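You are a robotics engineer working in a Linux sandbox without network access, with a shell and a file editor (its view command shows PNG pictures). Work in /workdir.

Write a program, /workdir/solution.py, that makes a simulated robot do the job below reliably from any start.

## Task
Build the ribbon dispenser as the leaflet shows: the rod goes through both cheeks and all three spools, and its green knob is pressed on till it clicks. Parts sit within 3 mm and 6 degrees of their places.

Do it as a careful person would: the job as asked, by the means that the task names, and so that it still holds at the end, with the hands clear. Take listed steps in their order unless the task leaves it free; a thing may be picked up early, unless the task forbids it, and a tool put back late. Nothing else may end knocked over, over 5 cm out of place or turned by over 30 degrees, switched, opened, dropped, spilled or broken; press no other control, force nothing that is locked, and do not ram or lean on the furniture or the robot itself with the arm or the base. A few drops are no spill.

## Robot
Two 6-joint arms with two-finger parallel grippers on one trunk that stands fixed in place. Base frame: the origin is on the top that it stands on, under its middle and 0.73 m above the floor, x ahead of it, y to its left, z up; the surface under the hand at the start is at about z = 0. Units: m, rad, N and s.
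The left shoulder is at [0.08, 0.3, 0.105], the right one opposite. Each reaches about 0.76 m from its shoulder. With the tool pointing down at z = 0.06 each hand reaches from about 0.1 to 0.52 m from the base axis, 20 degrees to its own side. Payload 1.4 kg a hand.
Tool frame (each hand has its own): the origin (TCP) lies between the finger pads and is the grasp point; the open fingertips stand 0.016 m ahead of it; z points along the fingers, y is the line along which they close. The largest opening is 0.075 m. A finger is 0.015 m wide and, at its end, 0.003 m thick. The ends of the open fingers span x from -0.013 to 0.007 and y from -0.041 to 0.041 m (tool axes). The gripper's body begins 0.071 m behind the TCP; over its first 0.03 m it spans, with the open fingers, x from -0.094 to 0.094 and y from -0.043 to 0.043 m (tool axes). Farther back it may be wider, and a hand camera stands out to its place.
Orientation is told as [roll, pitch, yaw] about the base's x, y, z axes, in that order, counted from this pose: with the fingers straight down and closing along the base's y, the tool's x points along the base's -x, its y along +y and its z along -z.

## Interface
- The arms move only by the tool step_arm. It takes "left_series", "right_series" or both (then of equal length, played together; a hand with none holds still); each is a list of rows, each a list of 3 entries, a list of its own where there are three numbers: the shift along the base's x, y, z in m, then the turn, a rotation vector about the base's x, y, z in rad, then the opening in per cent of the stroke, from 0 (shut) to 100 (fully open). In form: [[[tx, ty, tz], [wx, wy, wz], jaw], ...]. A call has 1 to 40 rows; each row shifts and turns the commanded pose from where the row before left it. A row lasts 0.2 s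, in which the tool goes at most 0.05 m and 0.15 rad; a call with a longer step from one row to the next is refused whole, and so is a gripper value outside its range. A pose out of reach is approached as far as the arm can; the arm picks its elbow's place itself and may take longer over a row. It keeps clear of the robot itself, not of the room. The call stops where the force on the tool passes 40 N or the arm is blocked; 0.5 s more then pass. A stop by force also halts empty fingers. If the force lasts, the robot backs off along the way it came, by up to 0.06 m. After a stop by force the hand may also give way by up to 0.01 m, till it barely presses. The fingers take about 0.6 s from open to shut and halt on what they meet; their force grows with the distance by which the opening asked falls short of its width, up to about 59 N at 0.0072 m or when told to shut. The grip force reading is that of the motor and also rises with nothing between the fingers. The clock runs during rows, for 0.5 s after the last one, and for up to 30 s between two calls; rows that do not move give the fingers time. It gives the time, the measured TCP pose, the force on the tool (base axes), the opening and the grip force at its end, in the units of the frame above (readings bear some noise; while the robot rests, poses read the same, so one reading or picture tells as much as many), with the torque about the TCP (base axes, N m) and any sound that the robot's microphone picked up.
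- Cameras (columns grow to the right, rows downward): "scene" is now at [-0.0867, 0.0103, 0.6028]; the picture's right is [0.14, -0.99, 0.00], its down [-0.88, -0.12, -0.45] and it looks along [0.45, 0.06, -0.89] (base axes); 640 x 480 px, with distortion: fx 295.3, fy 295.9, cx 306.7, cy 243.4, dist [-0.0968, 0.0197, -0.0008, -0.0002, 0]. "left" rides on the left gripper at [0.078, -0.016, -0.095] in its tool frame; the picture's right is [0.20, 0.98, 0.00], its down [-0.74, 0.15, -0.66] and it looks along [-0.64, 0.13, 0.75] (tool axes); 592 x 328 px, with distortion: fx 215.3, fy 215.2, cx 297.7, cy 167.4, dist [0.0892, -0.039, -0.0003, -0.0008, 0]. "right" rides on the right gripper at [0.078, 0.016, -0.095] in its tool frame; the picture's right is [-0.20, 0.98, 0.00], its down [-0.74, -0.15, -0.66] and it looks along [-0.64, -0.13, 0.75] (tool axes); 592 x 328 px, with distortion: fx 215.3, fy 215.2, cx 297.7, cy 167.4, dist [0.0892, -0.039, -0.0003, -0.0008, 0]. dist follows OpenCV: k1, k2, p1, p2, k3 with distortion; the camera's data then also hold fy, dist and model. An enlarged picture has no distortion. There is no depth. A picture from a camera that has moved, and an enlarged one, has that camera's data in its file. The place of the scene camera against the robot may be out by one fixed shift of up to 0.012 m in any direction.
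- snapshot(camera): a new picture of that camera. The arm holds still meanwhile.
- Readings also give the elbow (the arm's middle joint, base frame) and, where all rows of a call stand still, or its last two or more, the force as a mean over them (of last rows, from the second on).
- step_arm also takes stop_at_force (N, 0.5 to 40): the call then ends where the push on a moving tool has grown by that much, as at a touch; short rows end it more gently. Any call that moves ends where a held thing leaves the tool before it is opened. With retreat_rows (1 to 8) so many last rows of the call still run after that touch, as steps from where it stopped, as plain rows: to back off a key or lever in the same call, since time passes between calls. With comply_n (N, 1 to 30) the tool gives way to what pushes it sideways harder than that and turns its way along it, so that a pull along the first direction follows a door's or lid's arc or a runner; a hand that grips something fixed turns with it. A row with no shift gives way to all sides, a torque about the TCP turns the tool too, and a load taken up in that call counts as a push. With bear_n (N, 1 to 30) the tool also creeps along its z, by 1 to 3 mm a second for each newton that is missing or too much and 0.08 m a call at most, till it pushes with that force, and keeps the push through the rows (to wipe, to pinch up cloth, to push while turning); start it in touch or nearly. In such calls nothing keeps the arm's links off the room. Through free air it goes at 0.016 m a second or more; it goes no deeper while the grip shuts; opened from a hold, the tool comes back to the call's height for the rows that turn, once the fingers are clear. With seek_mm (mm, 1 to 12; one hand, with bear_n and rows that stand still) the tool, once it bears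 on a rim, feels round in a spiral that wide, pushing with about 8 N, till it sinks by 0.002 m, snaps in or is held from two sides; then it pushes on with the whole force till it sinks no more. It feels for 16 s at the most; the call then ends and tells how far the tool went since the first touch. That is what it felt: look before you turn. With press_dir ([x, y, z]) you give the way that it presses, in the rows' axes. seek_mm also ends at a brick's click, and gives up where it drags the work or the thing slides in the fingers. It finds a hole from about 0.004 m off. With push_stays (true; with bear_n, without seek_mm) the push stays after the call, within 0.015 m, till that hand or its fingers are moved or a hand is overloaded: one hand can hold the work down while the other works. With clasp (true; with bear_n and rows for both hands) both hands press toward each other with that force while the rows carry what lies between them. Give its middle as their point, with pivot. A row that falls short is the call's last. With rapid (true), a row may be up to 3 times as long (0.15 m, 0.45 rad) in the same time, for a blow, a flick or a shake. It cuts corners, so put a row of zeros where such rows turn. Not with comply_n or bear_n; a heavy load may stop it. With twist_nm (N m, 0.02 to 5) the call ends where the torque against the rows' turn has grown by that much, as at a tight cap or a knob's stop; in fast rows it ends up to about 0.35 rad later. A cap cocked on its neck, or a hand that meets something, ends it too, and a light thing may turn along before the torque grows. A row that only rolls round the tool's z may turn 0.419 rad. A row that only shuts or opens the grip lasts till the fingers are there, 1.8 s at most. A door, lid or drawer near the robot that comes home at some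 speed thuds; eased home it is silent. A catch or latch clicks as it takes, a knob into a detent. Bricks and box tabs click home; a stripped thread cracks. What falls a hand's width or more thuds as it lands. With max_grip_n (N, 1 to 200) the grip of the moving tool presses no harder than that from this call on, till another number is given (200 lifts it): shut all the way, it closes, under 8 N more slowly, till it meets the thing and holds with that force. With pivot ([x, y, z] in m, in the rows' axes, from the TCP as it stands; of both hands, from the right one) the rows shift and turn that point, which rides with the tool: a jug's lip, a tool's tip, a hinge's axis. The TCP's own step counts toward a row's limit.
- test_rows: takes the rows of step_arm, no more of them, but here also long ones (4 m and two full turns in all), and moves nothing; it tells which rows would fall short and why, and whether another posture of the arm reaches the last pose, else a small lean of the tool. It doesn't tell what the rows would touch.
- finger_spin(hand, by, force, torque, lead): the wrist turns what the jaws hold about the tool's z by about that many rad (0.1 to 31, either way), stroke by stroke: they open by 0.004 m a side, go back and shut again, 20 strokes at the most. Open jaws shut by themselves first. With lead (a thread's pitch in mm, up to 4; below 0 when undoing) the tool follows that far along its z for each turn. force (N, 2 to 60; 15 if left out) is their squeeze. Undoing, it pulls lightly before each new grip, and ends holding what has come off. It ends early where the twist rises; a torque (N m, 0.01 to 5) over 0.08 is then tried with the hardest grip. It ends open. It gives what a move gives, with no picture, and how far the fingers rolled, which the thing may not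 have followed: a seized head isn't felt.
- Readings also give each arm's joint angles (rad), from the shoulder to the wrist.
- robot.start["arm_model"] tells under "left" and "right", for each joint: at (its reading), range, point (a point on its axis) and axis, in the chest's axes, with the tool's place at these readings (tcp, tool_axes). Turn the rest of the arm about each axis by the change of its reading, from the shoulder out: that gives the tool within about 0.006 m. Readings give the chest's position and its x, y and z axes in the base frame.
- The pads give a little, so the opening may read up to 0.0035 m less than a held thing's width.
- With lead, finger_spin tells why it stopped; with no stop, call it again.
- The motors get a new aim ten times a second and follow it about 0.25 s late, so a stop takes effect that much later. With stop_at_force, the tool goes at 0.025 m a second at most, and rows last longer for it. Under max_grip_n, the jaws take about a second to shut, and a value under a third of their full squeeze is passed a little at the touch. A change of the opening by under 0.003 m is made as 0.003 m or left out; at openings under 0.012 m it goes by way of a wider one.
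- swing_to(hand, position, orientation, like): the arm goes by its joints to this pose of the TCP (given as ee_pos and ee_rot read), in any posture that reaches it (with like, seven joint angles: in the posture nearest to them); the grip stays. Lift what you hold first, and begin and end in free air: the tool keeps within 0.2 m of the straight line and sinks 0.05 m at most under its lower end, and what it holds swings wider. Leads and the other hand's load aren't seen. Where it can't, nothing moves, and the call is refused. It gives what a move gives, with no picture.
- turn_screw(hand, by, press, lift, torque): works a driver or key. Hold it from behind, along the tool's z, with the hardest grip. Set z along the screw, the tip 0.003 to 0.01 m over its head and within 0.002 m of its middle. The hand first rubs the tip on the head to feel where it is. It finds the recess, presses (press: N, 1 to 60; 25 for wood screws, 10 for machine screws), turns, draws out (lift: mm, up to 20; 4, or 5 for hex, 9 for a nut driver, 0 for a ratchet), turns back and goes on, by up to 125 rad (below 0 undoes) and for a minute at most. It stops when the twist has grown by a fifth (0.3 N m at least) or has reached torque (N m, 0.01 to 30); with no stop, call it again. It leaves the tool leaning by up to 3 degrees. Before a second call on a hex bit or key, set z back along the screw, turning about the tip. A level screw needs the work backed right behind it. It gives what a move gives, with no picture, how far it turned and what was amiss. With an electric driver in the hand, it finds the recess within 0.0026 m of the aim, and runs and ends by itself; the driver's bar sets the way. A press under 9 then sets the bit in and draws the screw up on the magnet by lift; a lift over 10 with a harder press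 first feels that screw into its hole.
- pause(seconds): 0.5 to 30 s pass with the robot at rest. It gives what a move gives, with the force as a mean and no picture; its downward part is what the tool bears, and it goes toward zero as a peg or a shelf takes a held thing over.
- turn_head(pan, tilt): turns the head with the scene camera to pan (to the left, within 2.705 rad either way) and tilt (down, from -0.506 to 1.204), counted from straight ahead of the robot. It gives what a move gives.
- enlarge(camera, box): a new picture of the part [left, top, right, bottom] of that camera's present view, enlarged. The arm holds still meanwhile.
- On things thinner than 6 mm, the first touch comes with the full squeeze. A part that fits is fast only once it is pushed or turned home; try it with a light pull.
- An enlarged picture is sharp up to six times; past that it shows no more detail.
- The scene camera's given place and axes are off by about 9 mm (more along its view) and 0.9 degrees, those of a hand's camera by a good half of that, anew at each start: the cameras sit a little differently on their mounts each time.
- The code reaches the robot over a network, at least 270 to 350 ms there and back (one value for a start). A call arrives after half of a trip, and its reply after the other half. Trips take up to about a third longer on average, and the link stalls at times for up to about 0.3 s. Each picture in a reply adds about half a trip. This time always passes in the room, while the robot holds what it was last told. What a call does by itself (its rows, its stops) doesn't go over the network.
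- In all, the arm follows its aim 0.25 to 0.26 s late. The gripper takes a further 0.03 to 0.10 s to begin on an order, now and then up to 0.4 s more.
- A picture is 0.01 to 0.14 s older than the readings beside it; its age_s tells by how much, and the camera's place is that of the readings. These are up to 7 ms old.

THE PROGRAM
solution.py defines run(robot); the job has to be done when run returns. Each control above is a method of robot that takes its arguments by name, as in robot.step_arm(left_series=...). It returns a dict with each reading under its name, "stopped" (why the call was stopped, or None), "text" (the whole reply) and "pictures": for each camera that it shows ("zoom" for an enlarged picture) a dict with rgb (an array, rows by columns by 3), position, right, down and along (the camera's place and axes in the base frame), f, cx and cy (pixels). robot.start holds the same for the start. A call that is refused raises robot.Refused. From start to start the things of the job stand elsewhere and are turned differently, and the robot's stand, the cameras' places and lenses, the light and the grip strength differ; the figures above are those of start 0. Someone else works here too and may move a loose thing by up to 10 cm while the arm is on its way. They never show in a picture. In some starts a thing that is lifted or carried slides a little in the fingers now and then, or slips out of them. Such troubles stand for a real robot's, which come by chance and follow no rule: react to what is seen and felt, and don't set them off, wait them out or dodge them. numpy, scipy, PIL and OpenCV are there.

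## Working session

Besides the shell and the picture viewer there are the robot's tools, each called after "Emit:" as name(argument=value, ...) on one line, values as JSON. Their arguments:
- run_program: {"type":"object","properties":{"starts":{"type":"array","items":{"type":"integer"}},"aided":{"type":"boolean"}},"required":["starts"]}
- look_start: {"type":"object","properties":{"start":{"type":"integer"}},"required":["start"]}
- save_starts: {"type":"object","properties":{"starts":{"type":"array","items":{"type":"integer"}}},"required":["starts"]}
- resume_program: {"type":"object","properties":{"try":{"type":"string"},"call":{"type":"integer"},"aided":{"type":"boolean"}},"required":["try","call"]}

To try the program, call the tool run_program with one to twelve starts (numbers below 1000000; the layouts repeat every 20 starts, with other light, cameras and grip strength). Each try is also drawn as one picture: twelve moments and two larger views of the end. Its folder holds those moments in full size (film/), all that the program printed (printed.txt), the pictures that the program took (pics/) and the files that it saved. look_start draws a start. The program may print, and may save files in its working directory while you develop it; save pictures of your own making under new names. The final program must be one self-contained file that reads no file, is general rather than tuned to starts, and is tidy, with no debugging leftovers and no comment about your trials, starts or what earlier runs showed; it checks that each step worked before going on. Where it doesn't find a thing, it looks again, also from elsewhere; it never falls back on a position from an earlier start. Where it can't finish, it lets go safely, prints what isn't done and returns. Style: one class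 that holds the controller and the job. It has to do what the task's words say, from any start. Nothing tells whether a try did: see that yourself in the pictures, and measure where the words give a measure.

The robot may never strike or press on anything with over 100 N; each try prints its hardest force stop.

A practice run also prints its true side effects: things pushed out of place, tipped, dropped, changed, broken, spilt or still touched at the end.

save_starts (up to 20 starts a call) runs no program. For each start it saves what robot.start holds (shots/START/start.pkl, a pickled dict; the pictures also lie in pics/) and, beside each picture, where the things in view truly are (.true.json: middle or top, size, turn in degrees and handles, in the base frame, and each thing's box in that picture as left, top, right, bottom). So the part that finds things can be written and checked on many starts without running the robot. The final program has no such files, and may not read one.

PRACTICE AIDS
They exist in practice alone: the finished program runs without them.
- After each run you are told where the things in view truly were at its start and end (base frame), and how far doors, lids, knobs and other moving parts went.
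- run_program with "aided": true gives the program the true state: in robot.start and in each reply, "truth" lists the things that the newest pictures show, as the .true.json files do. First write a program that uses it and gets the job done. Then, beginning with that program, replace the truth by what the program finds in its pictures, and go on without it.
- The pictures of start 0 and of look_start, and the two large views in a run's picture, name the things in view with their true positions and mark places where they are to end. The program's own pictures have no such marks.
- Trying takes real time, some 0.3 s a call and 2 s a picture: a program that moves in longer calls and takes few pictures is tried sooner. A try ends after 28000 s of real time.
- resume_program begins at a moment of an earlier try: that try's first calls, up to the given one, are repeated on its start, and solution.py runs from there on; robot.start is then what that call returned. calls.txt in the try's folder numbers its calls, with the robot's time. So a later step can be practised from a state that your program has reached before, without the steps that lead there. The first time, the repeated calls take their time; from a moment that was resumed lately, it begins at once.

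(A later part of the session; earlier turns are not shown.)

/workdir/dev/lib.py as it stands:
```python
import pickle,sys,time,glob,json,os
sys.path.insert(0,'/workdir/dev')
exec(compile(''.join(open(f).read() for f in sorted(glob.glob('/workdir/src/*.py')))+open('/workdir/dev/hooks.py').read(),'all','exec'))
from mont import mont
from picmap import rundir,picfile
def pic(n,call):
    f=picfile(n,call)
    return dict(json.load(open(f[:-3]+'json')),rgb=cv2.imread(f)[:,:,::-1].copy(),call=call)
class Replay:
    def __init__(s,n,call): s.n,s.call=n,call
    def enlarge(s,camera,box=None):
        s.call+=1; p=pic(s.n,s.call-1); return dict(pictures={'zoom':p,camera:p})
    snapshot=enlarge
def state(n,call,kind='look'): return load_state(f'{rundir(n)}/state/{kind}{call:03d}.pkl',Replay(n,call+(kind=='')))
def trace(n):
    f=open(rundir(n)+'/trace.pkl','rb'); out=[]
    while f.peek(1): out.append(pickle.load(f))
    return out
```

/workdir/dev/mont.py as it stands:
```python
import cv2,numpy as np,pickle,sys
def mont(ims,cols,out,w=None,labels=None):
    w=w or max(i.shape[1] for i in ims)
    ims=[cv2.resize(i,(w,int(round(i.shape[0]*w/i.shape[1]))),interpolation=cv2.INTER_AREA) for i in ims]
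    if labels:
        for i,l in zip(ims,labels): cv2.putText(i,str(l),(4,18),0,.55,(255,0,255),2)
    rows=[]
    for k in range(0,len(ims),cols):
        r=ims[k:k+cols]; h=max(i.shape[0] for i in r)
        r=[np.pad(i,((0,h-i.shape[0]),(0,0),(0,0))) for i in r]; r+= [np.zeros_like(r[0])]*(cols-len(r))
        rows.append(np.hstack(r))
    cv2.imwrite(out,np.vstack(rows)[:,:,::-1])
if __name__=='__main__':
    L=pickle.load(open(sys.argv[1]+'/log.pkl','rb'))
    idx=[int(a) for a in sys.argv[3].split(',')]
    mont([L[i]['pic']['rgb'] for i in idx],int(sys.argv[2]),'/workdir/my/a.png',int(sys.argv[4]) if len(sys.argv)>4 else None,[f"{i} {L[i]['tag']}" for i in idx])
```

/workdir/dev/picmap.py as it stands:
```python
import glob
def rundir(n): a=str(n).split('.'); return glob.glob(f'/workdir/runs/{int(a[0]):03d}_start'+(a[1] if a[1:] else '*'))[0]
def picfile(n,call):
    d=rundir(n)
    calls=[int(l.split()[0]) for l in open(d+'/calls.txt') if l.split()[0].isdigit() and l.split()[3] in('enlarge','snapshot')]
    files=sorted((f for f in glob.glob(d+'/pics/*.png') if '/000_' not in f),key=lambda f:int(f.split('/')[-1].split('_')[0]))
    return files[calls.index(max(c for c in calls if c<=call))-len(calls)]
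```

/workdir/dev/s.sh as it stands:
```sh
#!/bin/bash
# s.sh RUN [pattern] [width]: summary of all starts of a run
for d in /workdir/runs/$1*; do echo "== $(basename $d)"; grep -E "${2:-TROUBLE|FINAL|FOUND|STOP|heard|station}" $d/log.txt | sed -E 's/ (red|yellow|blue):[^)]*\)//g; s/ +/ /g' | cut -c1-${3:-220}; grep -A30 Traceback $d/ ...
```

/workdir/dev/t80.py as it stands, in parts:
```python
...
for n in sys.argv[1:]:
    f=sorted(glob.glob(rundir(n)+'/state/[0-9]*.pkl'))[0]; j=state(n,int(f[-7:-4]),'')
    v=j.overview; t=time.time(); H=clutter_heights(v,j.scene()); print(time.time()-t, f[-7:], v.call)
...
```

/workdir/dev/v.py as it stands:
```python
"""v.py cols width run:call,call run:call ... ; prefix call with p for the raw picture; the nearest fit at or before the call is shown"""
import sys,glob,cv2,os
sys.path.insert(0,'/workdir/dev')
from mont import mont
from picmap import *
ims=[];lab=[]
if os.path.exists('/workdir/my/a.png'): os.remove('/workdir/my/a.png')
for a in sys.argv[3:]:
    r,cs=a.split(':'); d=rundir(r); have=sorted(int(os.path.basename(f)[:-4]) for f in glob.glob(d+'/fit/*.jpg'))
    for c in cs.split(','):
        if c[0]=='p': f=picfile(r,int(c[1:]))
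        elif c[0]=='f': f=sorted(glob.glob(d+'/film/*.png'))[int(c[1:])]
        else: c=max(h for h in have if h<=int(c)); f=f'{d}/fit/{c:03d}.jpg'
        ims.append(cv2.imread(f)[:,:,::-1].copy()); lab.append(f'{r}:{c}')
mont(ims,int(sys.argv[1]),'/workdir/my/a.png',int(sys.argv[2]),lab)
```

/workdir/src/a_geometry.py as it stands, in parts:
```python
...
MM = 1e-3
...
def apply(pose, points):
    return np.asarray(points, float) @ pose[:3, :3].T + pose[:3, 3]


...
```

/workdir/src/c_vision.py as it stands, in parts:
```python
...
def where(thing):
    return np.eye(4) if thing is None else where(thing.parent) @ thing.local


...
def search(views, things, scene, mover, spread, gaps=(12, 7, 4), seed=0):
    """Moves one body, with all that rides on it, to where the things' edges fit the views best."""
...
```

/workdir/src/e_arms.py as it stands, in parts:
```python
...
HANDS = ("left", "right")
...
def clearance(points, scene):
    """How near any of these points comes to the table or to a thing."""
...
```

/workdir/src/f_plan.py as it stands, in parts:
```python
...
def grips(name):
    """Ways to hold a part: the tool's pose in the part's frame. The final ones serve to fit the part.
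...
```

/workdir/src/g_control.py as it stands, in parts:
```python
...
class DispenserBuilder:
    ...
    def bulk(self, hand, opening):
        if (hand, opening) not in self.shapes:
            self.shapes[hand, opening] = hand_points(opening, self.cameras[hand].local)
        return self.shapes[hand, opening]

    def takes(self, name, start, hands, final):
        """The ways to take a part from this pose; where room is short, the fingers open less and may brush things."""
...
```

```bash
cd /workdir && cp -r src bak/src_run044 && for s in 205 207 213 212; do dev/s.sh 044_start$s "TROUBLE|FOUND|STOP|heard|DROP |station|ANEW|PASS" 170 | grep -v injected | head -32; done
```

```text
== 044_start205
[80 148] DROP cheek 2 3
[81 153] TROUBLE RuntimeError('the cheek 2 has left the hand') 
[99 168] FOUND cheek 2 scene 0.85 None [204.28 331.99 4.88] [1. 0.01 0.02] (-1.9 0.1 0.7 y-26.7)
[105 168] PASS left 2 [-0.26 -0.72 -0.64]
[271 478] station rod right None [ 330. -190. 12.4] [ 0.17 -0.98 0.05] [4.38 5.04 5.06 5.08 5.25 5.25]
[432 728] DROP knob 1
[433 730] TROUBLE RuntimeError('the knob has left the hand') 
[440 740] step 4 l [ 277.4 -240.5 120.9] F[-0.6 1.8 -0.3] g8.1/0 STOP the arm can: row 3 (row 3: the arm can't take that pose from this posture; short by 0.007 m and 0.0 
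[450 746] FOUND knob scene 0.8 None [ 268.87 -265.76 22.83] [ 0.56 0.7 -0.45] (-0.1 -0.8 -1.2 t124)
[481 746] station knob right rack [205.35 161.25 26.2 ] [-0.33 -0.95 0. ] [2.69 3.47 4.44 4.48 4.5 4.54]
[489 788] TROUBLE RuntimeError('the fingers missed the knob') 
[512 803] FOUND knob scene 0.55 None [ 422.74 -546.54 14.94] [-0.56 0.61 0.56] (315.7 -244.5 2.9)
[538 803] station knob right None [330. 20. 12.] [ 0.77 -0.64 0. ] [4.09 4.49 4.51 5.17 5.26 5.43]
[543 847] ANEW 0.0 0.03549870411808951 fit r543 knob:3(323.6 -263.9 2.8)
[543 847] TROUBLE RuntimeError('the knob is not where it seemed to be') 
[566 866] FOUND knob scene 0.46 None [ 432.19 -501.4 14.93] [-0.55 0.66 0.52] (325.2 -199.4 2.9)
[576 866] station knob right None [330. 20. 12.] [ 0.77 -0.64 0. ] [4.14 4.56 5.6 6.12 6.79 6.88]
[581 908] ANEW 0.0 0.0 fit r581 knob:0(341.1 -232.3 0.3)
[581 908] TROUBLE RuntimeError('the knob is not where it seemed to be') 
[604 928] FOUND knob scene 0.3 None [ 453.05 -513.41 12.45] [-0.99 0.13 -0.1 ] (346.0 -211.4 0.4)
[615 956] FOUND knob right 0.1 base [218.57 91.89 48. ] [0. 0. 1.] (111.6 393.9 36.0)
[626 982] FOUND knob right 0.14 None [ 428.76 -493.16 13.54] [ 0.76 0.48 -0.44] (321.8 -191.2 1.5)
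[631 1006] FOUND knob right 0.1 base [218.57 91.89 48. ] [0. 0. 1.] (111.6 393.9 36.0)
[636 1012] FOUND knob right 0.1 rod rest [ 257.2 -269.6 22.3] [0. 0. 1.] (150.2 32.4 10.3)
[646 1012] FOUND knob scene 0.19 None [ 327.85 -425.19 19.29] [-0.68 0.73 -0.08] (220.9 -123.2 7.3)
[652 1044] TROUBLE ValueError('negative dimensions are not allowed') Traceback (most recent call last):
[675 1059] FOUND knob scene 0.4 None [ 432.68 -502.71 14.95] [-0.55 0.64 0.54] (325.7 -200.7 2.9)
[686 1088] FOUND knob right 0.15 None [ 26.34 -562.7 13.83] [ 0.55 0.62 -0.56] (-80.7 -260.7 1.8)
[697 1113] FOUND knob right 0.14 None [ 424.67 -492.5 13.54] [ 0.76 0.48 -0.44] (317.7 -190.5 1.5)
[702 1137] FOUND knob right 0.1 base [218.64 91.99 48. ] [0. 0. 1.] (111.6 394.0 36.0)
[707 1143] FOUND knob right 0.1 rod rest [ 257.2 -269.6 22.3] [0. 0. 1.] (150.2 32.4 10.3)
== 044_start207
[177 323] DROP blue 2
[178 328] TROUBLE RuntimeError('the blue has left the hand') 
[194 343] FOUND blue scene 0.7 None [343.16 20.96 36.9 ] [ 0.21 -0.02 0.98] (-0.8 -0.0 -0.1 t78)
[256 411] station rod right None [ 330. -310. 12.4] [-0.26 -0.96 0.05] [4.35 4.36 4.37 4.43 4.48 4.97]
[265 444] DROP rod 3
[266 448] TROUBLE RuntimeError('the rod has left the hand') 
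[288 462] FOUND rod scene 0.27 None [ 277.15 -505.82 12.18] [ 0.04 0.86 -0.51] (168.6 -219.5 -1.8 t91)
[299 609] FOUND rod right 0.36 None [ 286.12 -587.03 19.51] [0.09 0.67 0.74] (30.5 -277.7 1.5 t91)
[310 765] FOUND rod right 0.36 None [ 340.92 -644.54 12.77] [-0.13 0.94 -0.32] (203.3 -394.8 11.9 t91)
[321 937] FOUND rod right 0.43 rod rest [ 208.32 -403.14 23.26] [-0.03 -0. 1. ] (54.7 -19.9 14.9 t91)
[335 1099] station rod right None [ 330. -250. 12.4] [ 0.17 -0.98 0.05] [4.48 4.52 4.63 4.79 4.79 5.05]
[339 1114] TROUBLE RuntimeError('the rod is not where it was') 
[357 1133] station rod right None [ 330. -310. 12.4] [-0.26 -0.96 0.05] [4.81 4.83 4.83 4.85 4.95 5.42]
[361 1146] TROUBLE RuntimeError('the rod is not where it was') 
[380 1160] station rod right None [ 330. -250. 12.4] [ 0.17 -0.98 0.05] [4.8 4.84 4.96 4.99 4.99 5.38]
[385 1182] TROUBLE RuntimeError('the rod is not where it was') 
[411 1195] station rod right None [ 330. -310. 12.4] [-0.26 -0.96 0.05] [4.99 5. 5. 5.08 5.12 5.61]
[416 1218] TROUBLE RuntimeError('the rod is not where it was') 
[435 1236] station rod right None [ 330. -250. 12.4] [ 0.17 -0.98 0.05] [5.1 5.19 5.2 5.2 5.28 5.68]
[439 1251] TROUBLE RuntimeError('the rod is not where it was') 
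[456 1270] station rod right None [ 330. -310. 12.4] [-0.26 -0.96 0.05] [5.19 5.2 5.2 5.24 5.32 5.81]
[460 1285] TROUBLE RuntimeError('the rod is not where it was') 
== 044_start213
[26 37] step 32 r [172. 12.1 67. ] F[ 0.2 -2.5 -0.6] g0.0/10 STOP stopped in row 6 (right hand): the held thing left the tool; the commanded pose is now the measured one
[26 37] TROUBLE RuntimeError('the base has left the hand') 
[143 263] DROP red 2
[144 268] TROUBLE RuntimeError('the red has left the hand') 
[151 277] step 4 l [397.1 -20.6 151.2] F[-1.1 2.4 -1.6] g8.0/0 STOP the arm can: row 2 (row 2: joint 4 at its end (1 is at the shoulder); short by 0.012 m and 0.0 rad)
[160 282] FOUND red scene 0.78 spool rest [419.39 -33.15 35.88] [-0.02 0. 1. ] (-0.6 0.8 -0.1)
[404 634] station knob right rack [332.35 107.68 26.2 ] [ 0.08 -1. 0. ] [2.04 2.08 3.25 3.48 3.52 3.54]
[416 673] DROP knob 3
[417 676] TROUBLE RuntimeError('the knob has left the hand') 
[434 689] FOUND knob scene 0.83 None [ 114.93 -260.84 12.01] [-0. 0.99 0.12] (-1.1 -0.8 0.0)
[441 689] TROUBLE RuntimeError('the knob is out of reach') 
[456 719] TROUBLE RuntimeError('the knob is out of reach') 
[471 738] TROUBLE RuntimeError('the knob is out of reach') 
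[486 757] TROUBLE RuntimeError('the knob is out of reach') 
[501 776] TROUBLE RuntimeError('the knob is out of reach') 
== 044_start212
[50 82] DROP cheek 1 4
[51 86] TROUBLE RuntimeError('the cheek 1 has left the hand') 
[68 99] FOUND cheek 1 scene 0.65 None [293.59 224.06 54.8 ] [-0.01 -0. 1. ] (-1.4 0.1 -0.1 y-0.5)
[129 247] TROUBLE RuntimeError('the left hand did not get to its place') 
[156 329] TROUBLE in put_back: the left hand did not get to its place
[179 363] ANEW 0.3273829102864324 0.49575189203355274 fit l179 c2:54(-2.9 2.0 4.4 y0.0 t11)
[179 363] TROUBLE RuntimeError('the cheek 2 lies otherwise than it seemed') 
[463 856] DROP knob 15
[464 861] TROUBLE RuntimeError('the knob has left the hand') 
[481 875] FOUND knob scene 0.77 None [405.73 124.74 12.01] [-0. 1. -0.02] (-1.3 -0.3 0.0)
[633 1124] TROUBLE RuntimeError("the knob does not find the rod's tip") 
[703 1249] step 3 l [212.7 91.8 72. ] F[-1.2 11.5 0.1] g22.9/51 r [229.2 -55.7 58.4] F[ -0.5 -12.6 0.2] g22.6/51 heard: snap
```

```bash
cd /workdir && grep -A12 "negative dim" runs/044_start205/log.txt | grep -E "File|^    " | head -14; grep -A30 "negative dim" runs/044_start205/log.txt | grep -E "File" | sed -n 5,12p; grep -E "^\[(48[2-9]) " runs/044_start205/log.txt | grep -E "step|fit|grasp" | cut -c1-150; ls runs/044_start205/pics | grep -c png; python3 dev/v.py 4 400 44.205:p450,p485,p487,f11 44.207:p288,321,339,f11 44.213:p434,f11
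```

```text
  File "solution.py", line 2081, in work
    self.take_stock()
    ~~~~~~~~~~~~~~~^^
  File "solution.py", line 1432, in take_stock
    self.find(self.things[strays[0]])
    ~~~~~~~~~^^^^^^^^^^^^^^^^^^^^^^^^
  File "solution.py", line 1400, in find
    found = any(self.find_part(thing, camera, news) for camera in lookouts)
  File "solution.py", line 1400, in <genexpr>
    found = any(self.find_part(thing, camera, news) for camera in lookouts)
                ~~~~~~~~~~~~~~^^^^^^^^^^^^^^^^^^^^^
  File "solution.py", line 1370, in find_part
  File "solution.py", line 2081, in work
    self.take_stock()
  File "solution.py", line 1370, in find_part
  File "solution.py", line 779, in fit_loose
  File "solution.py", line 715, in outline_matches
  File "solution.py", line 704, in unexplained_edges
  File "solution.py", line 688, in edge_maps
  File "solution.py", line 2081, in work
  File "solution.py", line 1432, in take_stock
[482 777]   step 18  r [ 268.  -263.3   83.3] F[ 0.4 -0.6  0.7] g74.7/0 
[483 779]   step 6  r [ 268.  -263.7   81.8] F[0.5 0.3 0.6] g74.7/0 
[485 779]   fit s484,r485 rod rest:82,71(-1.2 -0.4 -0.0 y0.3) knob:75,81(-0.2 -0.7 -0.9 t124)
[486 784]   step 10  r [ 266.4 -257.8   28.8] F[-0.6  0.4  0.8] g45.5/0 
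[487 784]   fit r487 knob:82(-0.4 -0.7 -1.0 t124)
[488 787]   step 6  r [ 264.  -259.    27.7] F[ 0.8  0.6 -0.6] g45.5/0 
[488 787]    grasp knob (0.9 0.0 -1.0 | -0.4 -0.1 -0.0) 0.0
[489 788]   step 1 {'max_grip_n': 200} r [ 263.1 -260.3   30.2] F[-1.1  1.3  0.9] g0.0/40 
370
```

View /workdir/my/a.png

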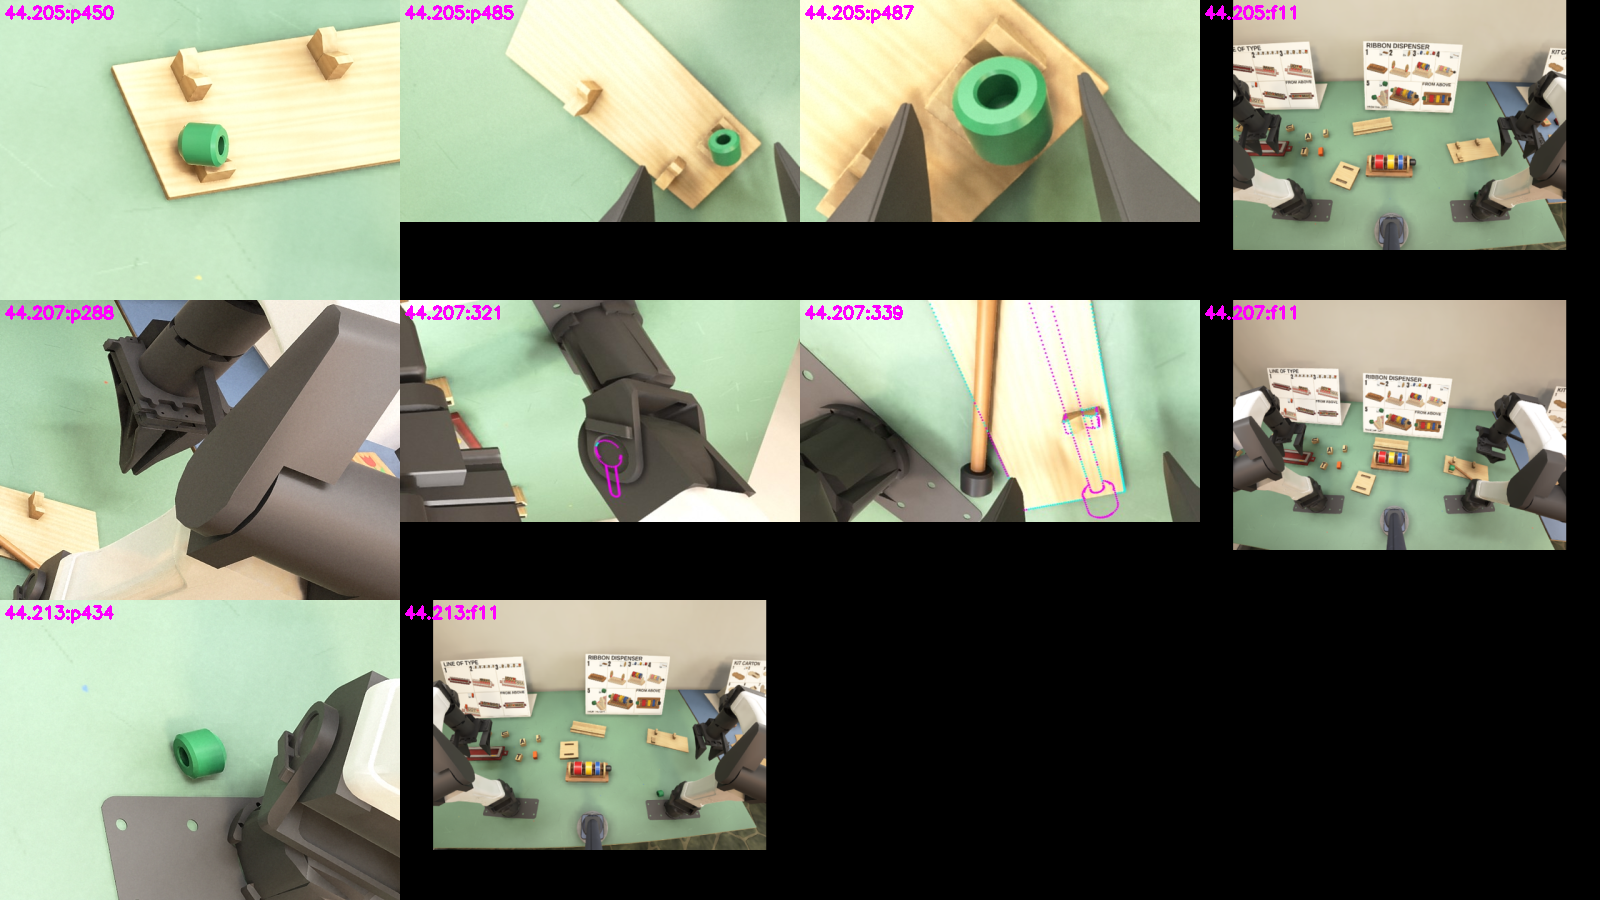

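```bash
cd /workdir && awk -F'[][ ]' '($2>=112 && $2<=135)' runs/044_start212/log.txt | grep -E "step|carry|grasp|SEAT|corner|TROUBLE|fit .*l[0-9]" | sed -E 's/ +/ /g; s/ (red|yellow|blue):[^)]*\)//g' | cut -c1-190 | head -30; echo; awk -F'[][ ]' '($2>=481 && $2<=560)' runs/044_start212/log.txt | grep -E "carry|station|grasp|KNOB|TROUBLE|fit .*l[0-9]" | sed -E 's/ +/ /g; s/ (red|yellow|blue|c1|c2):[^)]*\)//g' | cut -c1-190 | head -24; grep -n "def zoom_box" -A22 src/c_vision.py;  grep -n "def share_seen" -A8 src/c_vision.py; grep -n "^def project" -A12 src/c_vision.py;  grep -n "^def make_view" -A10 src/c_vision.py
```

```text
[112 192] fit s111,l112 rack:92,96(-1.1 -0.5 -0.5 y0.0) c2:76,92(-1.1 0.1 0.5 y-0.1)
[113 198] step 9 l [256.9 209. 65.3] F[-0.6 -0.3 1.4] g29.6/0 
[114 198] fit l114 rack:93(-1.5 -0.0 -0.5 y0.1) c2:94(-1.5 0.4 0.3 y-0.0)
[115 201] step 6 l [256.3 211.1 63.3] F[ 0.5 -1.1 -0.5] g29.6/0 
[115 201] grasp cheek 2 (-0.1 0.2 -0.9 | -0.1 -0.1 0.1) 0.0
[116 203] step 1 {'max_grip_n': 40} l [255.8 211. 63.2] F[ 0.4 0.3 -0.4] g7.8/41 
[117 204] step 4 l [254.2 211.4 80.4] F[ 0. -1.4 -0.2] g7.8/41 
[118 209] step 19 l [208.2 -56.5 116.8] F[ 3.2 -4.5 1.6] g7.5/40 
[119 215] step 24 r [ 276.2 -254.9 111.9] F[-0.3 -0.6 -0.1] g75.1/0 
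[120 217] step 6 l [207.8 -56.9 110.7] F[-0.2 1.7 -1.6] g7.5/40 
[123 217] fit s121,l122,r123 base:91,84,73(-0.9 0.2 -0.5 y-0.3) c1:87,93,100(-0.7 0.2 0.1 y0.1) c2:50,58,36(1.7 -0.7 9.7 y-0.9 t1)
[124 224] step 4 l [208.3 -69.1 100.9] F[-0.9 2.2 -0.3] g7.5/40 
[125 229] step 18 l [208.1 -68.7 90.7] F[-1. 1.8 4.9] g7.5/40 
[125 229] corner (2.6 -2.0 17.6 | -8.4 -1.1 -0.2)
[126 233] step 15 l [208.7 -68.3 90.6] F[0. 0.1 6. ] g7.5/39 
[126 233] corner (2.3 -1.6 17.4 | -8.6 -1.3 0.1)
[127 237] step 15 l [207.6 -69.9 90.5] F[-0.9 1.3 4. ] g7.5/40 
[127 237] corner (3.4 -2.6 17.4 | -8.6 -0.8 -0.0)
[128 240] step 15 l [208.5 -68.5 90.7] F[-0.2 1.3 4.8] g7.5/40 
[128 240] corner (2.8 -1.8 17.5 | -8.7 -1.5 -0.2)
[129 247] step 29 l [199. -69.1 89.3] F[-0.1 -0.4 10.6] g7.5/40 
[129 247] TROUBLE RuntimeError('the left hand did not get to its place') 
[130 248] step 1 r [ 276. -254.5 111.8] F[0. 0.1 0.8] g75.1/0 
[131 249] step 1 r [ 276.1 -254.8 111.7] F[-0.6 0.4 -0.2] g75.1/0 
[132 251] step 4 r [ 280. -271. 150.5] F[-2.2 0.1 -2.4] g75.1/0 
[133 257] step 24 r [ 212.1 -414.9 131.6] F[-0.1 -0.2 0. ] g75.1/0 
[134 259] step 6 l [200.7 -69.6 91.1] F[ 0.3 -2.1 0. ] g7.5/40 
[135 264] step 19 l [257.8 205.4 100.7] F[ 0.2 -1.1 1. ] g7.5/40 

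[488 875] carry knob left 3.5482264318996704 grip 0 0.032
[492 900] fit s491,l492 spool rest:95,89(-1.1 0.1 -0.1 y-0.3) knob:96,79(-1.2 -0.4 0.3)
[494 905] fit l494 knob:62(-2.0 -0.7 0.2)
[495 909] grasp knob (0.9 0.2 -0.4 | -0.1 -0.3 0.1) 0.0
[506 936] grasp rod (-0.6 -1.6 0.6 | -0.0 0.0 -0.1) 0.0
[511 942] fit s510,l511 base:87,95(-1.2 -0.6 -0.5 y0.4) rod:60,72(-1.1 0.1 -0.5) knob:50,88(-1.5 0.1 0.8 t88)
[511 942] KNOB [-80.61 0.05 -0.4 ] [-100.66 3.35 -7.48] [ 0.15 -1.54] [218.84 18.44]
[519 953] fit s518,l519 base:84,97(-1.0 -0.5 -0.5 y0.3) rod:68,-(-1.2 -0.1 -0.6) knob:51,81(-1.2 1.7 1.3)
[519 953] KNOB [-80.39 -0.27 -0.62] [-87.25 -0.82 1.53] [-0.05 1.18] [218.97 18.52]
[524 963] KNOB [-80.39 -0.27 -0.62] [-78.83 0.3 -0.02] [ 0.79 -0.94] [218.97 18.52]
[527 966] fit s526,l527 base:86,94(-1.0 -0.6 -0.5 y0.3) rod:75,-(-1.1 -0.3 -0.5) knob:51,89(-1.5 0.4 0.9 t89)
[527 966] KNOB [-80.3 -0.06 -0.51] [-90.95 0.92 0.69] [ 0.08 -1.14] [218.96 18.44]
[532 972] fit s531,l532 base:85,95(-1.1 -0.5 -0.5 y0.4) rod:69,-(-1.2 -0.3 -0.6) knob:58,90(-1.5 -0.2 -0.2)
[532 972] KNOB [-80.23 -0.24 -0.61] [-84.37 0.87 0.84] [-0.04 0.2 ] [218.91 18.48]
[536 980] KNOB [-80.23 -0.24 -0.61] [-77.78 -0.49 -1.13] [ 0.58 -0.66] [218.91 18.48]
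[539 983] fit s538,l539 base:86,95(-1.0 -0.6 -0.5 y0.3) rod:68,-(-1.2 0.9 -0.6) knob:47,88(-1.4 0.7 0.2)
[539 983] KNOB [-80.44 -0.17 -0.56] [-92.31 -0.93 -0.8 ] [0.1 0.06] [218.95 18.43]
[544 990] fit s543,l544 base:84,95(-1.1 -0.5 -0.5 y0.4) rod:68,-(-1.2 1.0 -0.6) knob:50,88(-0.7 -0.4 -0.1)
[544 990] KNOB [-80.58 -0.25 -0.63] [-84.17 -0.29 -1.11] [0.11 0.08] [218.91 18.46]
[548 998] KNOB [-80.58 -0.25 -0.63] [-77.83 -0.25 -1.08] [ 0.31 -0.48] [218.91 18.46]
[551 1000] fit s550,l551 base:87,93(-1.1 -0.6 -0.5 y0.3) rod:64,-(-1.2 0.9 -0.6) knob:40,88(-1.3 0.5 0.1)
[551 1000] KNOB [-80.46 -0.2 -0.6 ] [-93.05 1.19 1.04] [ 0.03 -0.33] [218.94 18.44]
[556 1008] fit s555,l556 base:85,98(-1.1 -0.5 -0.5 y0.3) rod:68,-(-1.2 1.0 -0.6) knob:68,90(-1.0 -0.2 0.1)
[556 1008] KNOB [-80.55 -0.25 -0.65] [-84.41 -0.64 2.14] [-0.18 0.06] [218.89 18.46]
87:def zoom_box(camera, points, margin):
88-    """The part of a camera's picture that holds these points with a margin round them."""
89-    size = np.array(camera.picture["rgb"].shape[1::-1])
90-    local = apply(inverse(where(camera)), points)
91-    local = np.vstack([local + margin * np.array([a, a, 0]) for a in (1, -1)])
92-    flat = np.clip(local[:, :2] / np.maximum(local[:, 2:], 0.02), -1.4, 1.4)
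93-    pixels = cv2.projectPoints(np.c_[flat, np.ones(len(flat))], np.zeros(3), np.zeros(3), lens_matrix(camera.picture),
94-                               np.array(camera.picture["dist"], float))[0].reshape(-1, 2).clip(0, size)
95-    half = size * np.clip((np.ptp(pixels, axis=0) / size).max(), 1 / 6, 1) / 2
96-    middle = np.clip((pixels.min(0) + pixels.max(0)) / 2, half, size - half)
97-    return np.rint(np.r_[middle - half, middle + half]).astype(int).tolist()
98-
99-
100-# ---------------------------------------------------------------- fitting shapes to pictures
101-# A body (part, hand or camera) rides on a parent or stands in the world. Its slack says how far it may be from
102-# where it is expected, along and about its own axes.
103-
104-def slack(shift, turn):
105-    return np.r_[np.broadcast_to(shift, 3) * MM, np.broadcast_to(turn, 3) * DEG] + 1e-7
106-
107-
108-def attach(thing, parent, pose, play):
109-    thing.parent, thing.slack = parent, play
316:def share_seen(*things, camera=None):
317-    """How much the last fit found of what should have shown of these things; what is all but hidden passes."""
318-    counts = [pair for thing in things for name, pair in thing.seen_by.items() if camera in (None, name)]
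319-    found, due = np.sum(counts, 0)
320-    return (found + 8) / max(due, 1)
321-
322-
323-def lock_on(views, things, scene, mover, spreads, places=()):
324-    """Fits one body to the views from where it is, after searches and from other places, till a fit is sure."""
77:def project(view, points):
78-    local = apply(inverse(where(view.camera)), points)
79-    return local[..., :2] / np.maximum(local[..., 2:], 1e-3) * view.focal + view.centre
80-
81-
82-def rays(view, pixels):
83-    flat = (np.asarray(pixels, float) - view.centre) / view.focal
84-    return unit(np.concatenate([flat, np.ones(flat.shape[:-1] + (1,))], -1)) @ where(view.camera)[:3, :3].T
85-
86-
87-def zoom_box(camera, points, margin):
88-    """The part of a camera's picture that holds these points with a margin round them."""
89-    size = np.array(camera.picture["rgb"].shape[1::-1])
58:def make_view(picture, camera):
59-    """A picture without lens distortion, ready for measuring; camera is the body that took it."""
60-    rgb, lens = np.ascontiguousarray(picture["rgb"]), lens_matrix(picture)
61-    if picture.get("dist") is not None:
62-        rgb = cv2.undistort(rgb, lens, np.array(picture["dist"], float))
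63-    return SimpleNamespace(rgb=rgb, smooth=cv2.GaussianBlur(rgb.astype(np.float32), (0, 0), 0.6), layers={},
64-                           table=table_colour(rgb, camera.table), camera=camera, size=np.array(rgb.shape[1::-1]),
65-                           focal=np.diag(lens)[:2].copy(), centre=lens[:2, 2])
66-
67-
68-def layer(view, blur):
```

```bash
cd /workdir && grep -E "^\[123 " runs/044_start212/log.txt | grep lock; sed -n 323,341p src/c_vision.py; awk -F'[][ ]' '($2>=556 && $2<=705)' runs/044_start212/log.txt | grep -E "carry|station|grasp|KNOB.*\[-7|TROUBLE|FOUND" | sed -E 's/ +/ /g' | cut -c1-150; python3 dev/v.py 3 500 44.212:121,122,123,p492,p532,p531
```

```text
[123 217]    lock base [440, 439]
[123 217]    lock left hand [434, 433, 124]
[123 217]    lock right hand [238, 173, 148]
[123 217]    lock cheek 2 [199, 198, 195, 195, 194, 138]
def lock_on(views, things, scene, mover, spreads, places=()):
    """Fits one body to the views from where it is, after searches and from other places, till a fit is sure."""
    free = [mover] + [thing for thing in things if thing.parent is not None and thing is not mover]
    start, fits = remember([mover, *things]), []
    tries = [(spread, where(mover)) for spread in (None, *spreads)] + [(None, place) for place in places]
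    for seed, (spread, place) in enumerate(tries):
        restore(start)
        mover.local = inverse(where(mover.parent)) @ place
        if spread is not None:
            search(views, things, scene, mover, spread, seed=seed)
        refine(views, things, scene, free=free)
        stray = np.abs(twist_to(frame(), inverse(mover.expected) @ mover.local) / mover.slack)[mover.slack > MM].max(initial=0)
        merit = sum(thing.count for thing in things) / (1 + 0.3 * ramp(stray, 1.5, 3.5))
        fits.append((merit, max(thing.seen for thing in things), remember([mover, *things])))
        fits.sort(key=lambda fit: -fit[0])
        if seed and fits[0][1] > 0.7 and (seed > 1 or fits[1][0] > 0.95 * fits[0][0]):
            break
    note("   lock", mover.name, [int(fit[0]) for fit in fits])
    restore(fits[0][2])
[560 1016] KNOB [-80.55 -0.25 -0.65] [-77.79 -0.67 0.68] [ 0.52 -0.55] [218.89 18.46]
[572 1034] KNOB [-80.25 -0.28 -0.69] [-77.86 -0.51 -0.25] [ 0.27 -0.46] [218.89 18.46]
[580 1043] KNOB [-77.41 -0.08 -0.55] [-86.9 0.62 -0.99] [-0.01 -0.3 ] [218.98 18.49]
[586 1053] KNOB [-77.41 -0.08 -0.55] [-77.59 0.51 -0.83] [ 0.9 -1.09] [218.98 18.49]
[589 1056] KNOB [-76.99 -0.05 -0.55] [-88.68 1.09 -1.62] [-0.04 -0.04] [218.84 18.56]
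[594 1063] KNOB [-76.89 0.01 -0.64] [-81.8 -0.64 -1.98] [-0.18 1.05] [218.8 18.45]
[598 1072] KNOB [-76.89 0.01 -0.64] [-80.7 0.21 -4.73] [ 0.88 -1.55] [218.8 18.45]
[601 1074] KNOB [-76.37 0.04 -0.5 ] [-87.67 1.97 2.93] [ 0.07 -0.51] [218.92 18.37]
[609 1089] KNOB [-80.87 -0.07 -0.53] [-77.98 -0.31 0.11] [ 0.1 -0.8] [218.94 18.48]
[621 1106] KNOB [-80.25 -0.31 -0.68] [-77.95 -1.04 -0.15] [ 0.41 -0.9 ] [218.86 18.45]
[633 1124] KNOB [-80.51 -0.26 -0.68] [-78.69 1.35 -0.75] [ 0.34 -0.72] [218.85 18.44]
[633 1124] TROUBLE RuntimeError("the knob does not find the rod's tip") 
[662 1169] carry knob left 2.250562279240203 grip 0 0.046
[669 1190] grasp knob (-0.4 1.3 0.1 | 0.2 -0.0 -0.0) 0.0
[680 1217] grasp rod (0.0 -0.4 -0.3 | -0.2 0.2 0.1) 0.0
[697 1240] KNOB [-82.47 0.16 -0.22] [-77.32 0.57 0.05] [ 0.18 -0.14] [218.92 18.52]
```

View /workdir/my/a.png

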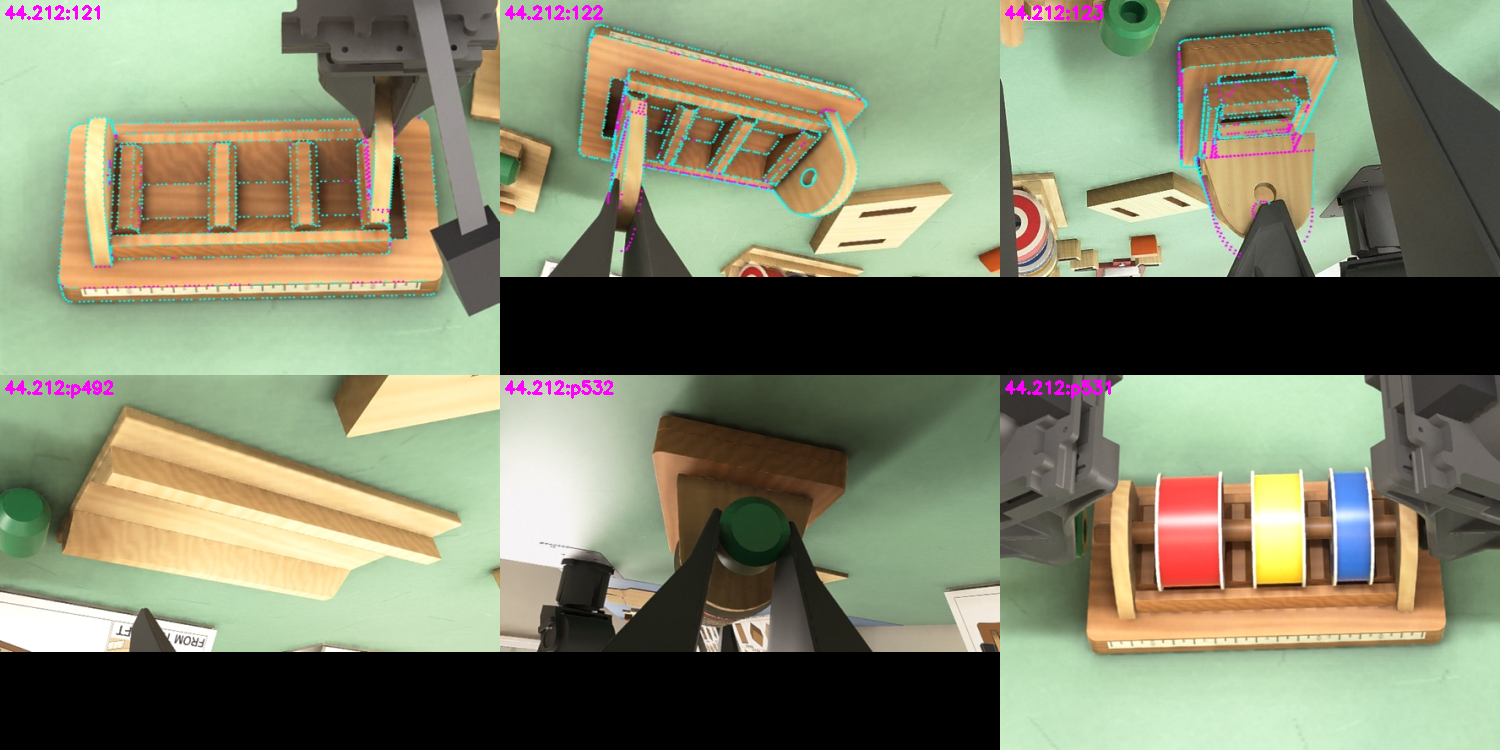

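```bash
cd /workdir && grep -n "\.seen\b\|seen_by\|\.count" src/c_vision.py | cut -c1-170; cat > dev/t82.py <<'E'
import glob,re,numpy as np
rows=[]
for f in sorted(glob.glob('/workdir/runs/0[34]*/log.txt')):
    if int(f.split('/')[3][:3])<33: continue
    L=open(f).read().split('\n')
    for i,l in enumerate(L):
        m=re.match(r'\[(\d+) \d+\]\s+lock (cheek \d|red|yellow|blue|rod|knob) (\[.*\])',l)
        if m and i+1<len(L) and ' fit ' in L[i+1] and ' base:' in L[i+1]:
            n=m[2].replace('cheek ','c'); q=re.search(' '+n+r':([-\d,]+)\(([-\d.]+) ([-\d.]+) ([-\d.]+)',L[i+1]); b=re.search(r' base:([-\d,]+)\(([-\d.]+) ([-\d.]+) ([-\d.]+)',L[i+1])
            if q and b:
                e=np.array([float(q[k])-float(b[k]) for k in (2,3,4)]); rows.append((f.split('/')[3],m[1],n,q[1],e,m[3]))
print(len(rows))
for r in rows:
    if np.linalg.norm(r[4])>3.2: print(r[0],r[1],r[2],r[3],r[4].round(1),len(eval(r[5])))
E
python3 dev/t82.py | head -50
```

```text
311:        thing.count = found[owners == owner].sum()
312:        thing.seen = thing.count / max((owners == owner).sum(), 10)
313:        thing.seen_by = {view.camera.name: (part.sum(), len(part)) for view, part in zip(views, parts)}
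318:    counts = [pair for thing in things for name, pair in thing.seen_by.items() if camera in (None, name)]
335:        merit = sum(thing.count for thing in things) / (1 + 0.3 * ramp(stray, 1.5, 3.5))
336:        fits.append((merit, max(thing.seen for thing in things), remember([mover, *things])))
1348
034_start82 298 rod 55,21 [-1.6 -0.1  2.9] 6
034_start84 86 c2 56,32,19 [ 3.9  0.  12.2] 6
034_start84 387 rod 70,20 [-0.6 -0.6  3.4] 6
034_start88 300 rod 56,56 [-0.8  3.3  0.8] 6
035_start100 658 red 90,23 [ 0.2  2.6 -3.4] 6
035_start101 102 c2 9,42 [ 11.9 -30.8  13.6] 6
035_start101 120 c2 44,55 [ -0.8 -30.5  12. ] 6
035_start101 138 c2 78,57 [  0.7 -32.7  12.5] 6
035_start101 156 c2 60,36 [  3.6 -32.5  12.9] 6
035_start101 174 c2 36,47 [ 10.6 -30.3  13.8] 6
035_start101 192 c2 73,32 [ 10.8 -33.2  14.2] 6
035_start101 210 c2 89,23 [ 10.9 -33.2  14.2] 6
037_start144 366 rod 73,- [-1.3 -1.8  2.7] 13
042_start182 303 rod 66,12 [-1.  -0.8  3.3] 6
044_start212 123 c2 50,58,36 [ 2.6 -0.9 10.2] 6
```

```bash
cd /workdir && grep -n "name in HANDS" src/*.py | grep -v "for name" | cut -c1-150; cat > dev/t83.py <<'E'
import glob,re,numpy as np
for f in sorted(glob.glob('/workdir/runs/04[2-4]*/log.txt')):
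    L=open(f).read().split('\n'); out=[]; rod=''
    for i,l in enumerate(L):
        if ' fit ' in l and ' knob:' in l and ' base:' in l:
            q=[re.search(' '+n+r':([-\d,]+)\(([-\d.]+) ([-\d.]+) ([-\d.]+)',l) for n in('base','rod','knob')]
            if all(q): rod='r%.1f k%.1f'%(float(q[1][3])-float(q[0][3]),float(q[2][3])-float(q[0][3]))
        if 'KNOB' in l and ' fit ' not in ''.join(L[i-3:i]):
            v=re.findall(r'\[([^\]]*)\]',l); t,m=(float(v[k].split()[0]) for k in(1,2)); F=re.findall(r'F\[([^\]]*)\]',L[i-2]+L[i-1])
            out.append('%.1f/%.1f %s F%s'%(t,m,rod,F[-1].split()[1] if F else ''))
        if 'snap' in l: out.append('SNAP')
    print(f.split('/')[3][:12],' | '.join(out[:6]+out[6:][-2:]))
E
python3 dev/t83.py; grep -E "^\[(50[5-9]|53[2-6]|69[3-9]|70[0-3]) " runs/044_start212/log.txt | grep -E "step" | sed -E 's/ +/ /g' | cut -c1-130
```

```text
src/g_control.py:251:        elif part.parent.name in HANDS:
src/g_control.py:275:        hands = [view.camera.name for view in views if view.camera.name in HANDS]
042_start180 -82.6/-77.0 r-0.4 k-0.6 F1.5 | SNAP
042_start181 -82.2/-75.5 r0.2 k-0.7 F1. | SNAP
042_start182 -82.0/-77.2 r0.0 k-0.1 F1.3 | SNAP
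042_start183 -82.6/-80.1 r-0.3 k-0.2 F3.3 | -82.3/-76.8 r-0.7 k-0.5 F1. | -82.5/-77.8 r-0.4 k-0.6 F2.9 | -82.4/-76.4 r-0.6 k0.1 F1.4 | SNAP
042_start184 -82.8/-76.9 r-0.2 k0.1 F1.3 | SNAP
042_start185 -82.5/-80.8 r0.5 k0.3 F2.3 | -82.0/-76.2 r0.0 k0.0 F0.9 | SNAP
042_start186 -80.7/-75.7 r-0.2 k0.1 F0.1 | SNAP
042_start187 -82.3/-76.3 r0.3 k0.1 F0.2 | SNAP
042_start188 -82.5/-77.5 r0.5 k0.1 F1.7 | SNAP
042_start189 -82.5/-77.9 r0.5 k0.2 F1.1 | SNAP
043_start200 -82.7/-76.1 r-0.3 k-0.3 F-1.8 | SNAP
043_start201 -82.3/-76.9 r0.4 k0.2 F1.6 | SNAP
043_start202 -82.6/-77.0 r-0.4 k-0.4 F1. | SNAP
043_start203 -82.2/-80.7 r0.3 k0.1 F3.2 | -81.8/-75.8 r-0.1 k0.3 F0.7 | SNAP
044_start204 -82.4/-75.9 r0.5 k0.4 F0. | SNAP
044_start205 
044_start206 -82.5/-79.9 r-0.5 k-0.4 F2.5 | -82.5/-76.7 r-0.5 k0.1 F-1.3 | SNAP
044_start207 
044_start208 -82.5/-76.3 r0.4 k-0.4 F2. | SNAP
044_start209 -82.2/-76.9 r-0.8 k-0.9 F1.9 | SNAP
044_start210 -81.8/-80.4 r-0.2 k-1.0 F3.5 | -81.8/-76.2 r-0.2 k0.0 F0.8 | SNAP
044_start211 -82.9/-77.9 r-0.1 k-0.7 F1.1 | SNAP
044_start212 -80.4/-78.8 r0.4 k2.2 F4. | -80.2/-77.8 r0.2 k0.3 F3.1 | -80.6/-77.8 r1.5 k0.1 F2.8 | -80.5/-77.8 r1.5 k0.3 F1.1 | -80.2/-77.9 r0.2 k0.8 F3.7 | -77.4/-77.6 r-2.6 k0.9 F4.1 | -82.5/-77.3 r0.5 k0.7 F1.6 | SNAP
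044_start213 
[506 936] step 6 r [227.3 -61. 57. ] F[-0.3 -0.3 -0.8] g45.5/0 
[507 937] step 1 {'max_grip_n': 200} r [227.1 -61. 57. ] F[-0.8 -0.4 -0.6] g22.6/51 
[508 939] step 6 r [226.3 -60. 57.5] F[0.8 0.1 0.3] g22.6/51 
[509 942] step 8 l [214.8 123.6 61.5] F[ 0. -2.4 1.8] g22.6/51 
[533 977] step 1 l [210.1 104.1 71. ] F[-0.2 -0.1 -0.3] g22.6/51 
[534 978] step 1 l [209.8 102.8 69.6] F[-0.3 0.6 0.8] g22.6/51 
[535 979] step 1 l [209.2 100.2 69.3] F[-0.3 1.7 0.3] g22.6/51 
[536 980] step 1 l [209.4 99.8 69.4] F[-0.7 3.1 1.9] g22.6/51 
[693 1236] step 1 l [209.6 110.1 71.5] F[-0.6 1.7 -1.1] g22.6/51 
[694 1237] step 1 l [210.7 107.5 71.4] F[ 1. 1.4 -0.7] g22.6/52 
[695 1238] step 1 l [210.2 104.7 72.1] F[ 1.1 -0.7 0.8] g22.6/51 
[696 1239] step 1 l [209.8 103.2 71.6] F[ 1.7 1.4 -1.6] g22.6/50 
[697 1240] step 1 l [210.6 100.4 71.1] F[0.1 1.6 0.5] g22.6/51 
[698 1242] step 3 l [211. 96.3 71.8] F[0.4 3. 0.1] g22.6/52 r [227.7 -56.6 57.5] F[ 0. -2.4 0. ] g22.6/51 
[699 1243] step 3 l [210.7 94.9 70.8] F[0. 5.1 2.6] g22.6/51 r [227.7 -56.8 57.5] F[ 0. -5.5 0.5] g22.6/51 
[700 1245] step 3 l [211.6 93.9 70.9] F[0.5 6. 2.1] g22.6/51 r [228.1 -56.8 57.7] F[-1.3 -6.9 -2.5] g22.6/51 
[701 1246] step 3 l [212.2 93.7 70.9] F[1.3 8.6 1.2] g22.6/51 r [228.6 -56.4 58. ] F[ -0.8 -10.7 -0.9] g22.6/51 
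[702 1248] step 3 l [212.3 93.1 71.5] F[1.4 9.1 0.2] g22.6/51 r [228.8 -56.3 58. ] F[ -0.8 -11.3 -0.6] g22.6/51 
[703 1249] step 3 l [212.7 91.8 72. ] F[-1.2 11.5 0.1] g22.9/51 r [229.2 -55.7 58.4] F[ -0.5 -12.6 0.2] g22.6/51 heard: snap
```

```bash
cd /workdir/dev && cat > t84.py <<'E'
from lib import *
f=[f for f in sorted(glob.glob(rundir('44.205')+'/state/[0-9]*.pkl')) if 450<int(f[-7:-4])<482][0]
j=state('44.205',int(f[-7:-4]),''); name='knob'; p=where(j.things[name])
others=[t for t in j.things.values() if t.name!=name]
for t in sorted(j.takes(name,p,HANDS,False),key=lambda t:t.cost):
    tool=t.start@t.grip.pose; print('   ',t.hand,[g is t.grip for g in j.grips[name]].index(True),'%.1f'%t.cost,t.opening,tool[:3,3]/MM,tool[:3,2],[round(clearance(apply(tool,j.bulk(t.hand,t.grip.width+k*MM)),others)/MM,1) for k in (0,8,22)])
E
python3 t84.py; grep -E "carry knob" ../runs/044_start205/log.txt ../runs/043_start202/log.txt | head -5 | cut -c1-150;  grep -E "carry knob" ../runs/043_start202/log.txt; grep -E "fit s[0-9]+ rod rest" ../runs/044_start205/log.txt | head -0; python3 - <<'E'
from lib import *
last=None
for c,n,k,r in trace('44.205'):
    for t in r.get('truth') or []:
        if t['name']=='rod rest' and t['centre']!=last: last=t['centre']; print(c,last,t['yaw'])
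for c,n,k,r in trace('44.207'):
    if 270<c<335 and n in('snapshot',): print(c,n,k,[ (t['centre'],t['yaw']) for t in r.get('truth') or [] if t['name']=='dispenser rod'])
E
```

```text
    right 11 0.4 0.046 [ 270.05 -263.62   32.52] [-0.11 -0.21 -0.97] [np.float64(-0.3), np.float64(-0.7), np.float64(0.5)]
    right 12 0.5 0.046 [ 267.86 -267.75   32.57] [ 0.1   0.2  -0.97] [np.float64(0.2), np.float64(-0.8), np.float64(0.5)]
    right 3 1.6 0.046 [ 267.03 -266.6    32.61] [ 0.19  0.08 -0.98] [np.float64(0.8), np.float64(1.0), np.float64(2.8)]
    right 10 1.9 0.046 [ 269.96 -260.08   30.98] [-0.11 -0.57 -0.82] [np.float64(1.1), np.float64(1.6), np.float64(3.0)]
    left 5 2.0 0.046 [ 268.36 -259.52   30.6 ] [ 0.06 -0.63 -0.78] [np.float64(-1.2), np.float64(-0.0), np.float64(1.8)]
    left 4 5.5 0.032 [ 265.84 -261.26   31.2 ] [ 0.31 -0.45 -0.84] [np.float64(-2.8), np.float64(-1.9), np.float64(-0.3)]
../runs/044_start205/log.txt:[419 693] carry knob left 1.8194499317806692 grip 0 0.046
../runs/044_start205/log.txt:[481 746] carry knob right 1.3708599950506162 grip 11 0.046
../runs/044_start205/log.txt:[538 803] carry knob right 0.9419173185294843 grip 10 0.046
../runs/044_start205/log.txt:[576 866] carry knob right 0.99026546138258 grip 5 0.046
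../runs/044_start205/log.txt:[759 1189] carry knob right 1.5918144882363126 grip 6 0.046
[348 566] carry knob left 0.6499637883819512 grip 0 0.046
[407 618] carry knob left 0.768332189217882 grip 5 0.046
[436 691] carry knob left 1.3456508036504993 grip 0 0.046
1 [0.308, -0.337, 0.012] -79.0
279 [0.307, -0.337, 0.012] -80.0
431 [0.308, -0.337, 0.012] -80.0
489 [0.293, -0.334, 0.012] -80.0
279 snapshot {'camera': 'scene'} [([0.18, -0.312, 0.011], -48.0)]
280 snapshot {'camera': 'scene'} [([0.18, -0.312, 0.011], -48.0)]
290 snapshot {'camera': 'right'} [([0.18, -0.312, 0.011], -48.0)]
301 snapshot {'camera': 'right'} [([0.18, -0.312, 0.011], -48.0)]
312 snapshot {'camera': 'right'} [([0.18, -0.312, 0.011], -48.0)]
327 snapshot {'camera': 'scene'} [([0.18, -0.312, 0.011], -48.0)]
330 snapshot {'camera': 'scene'} [([0.18, -0.312, 0.011], -48.0)]
```

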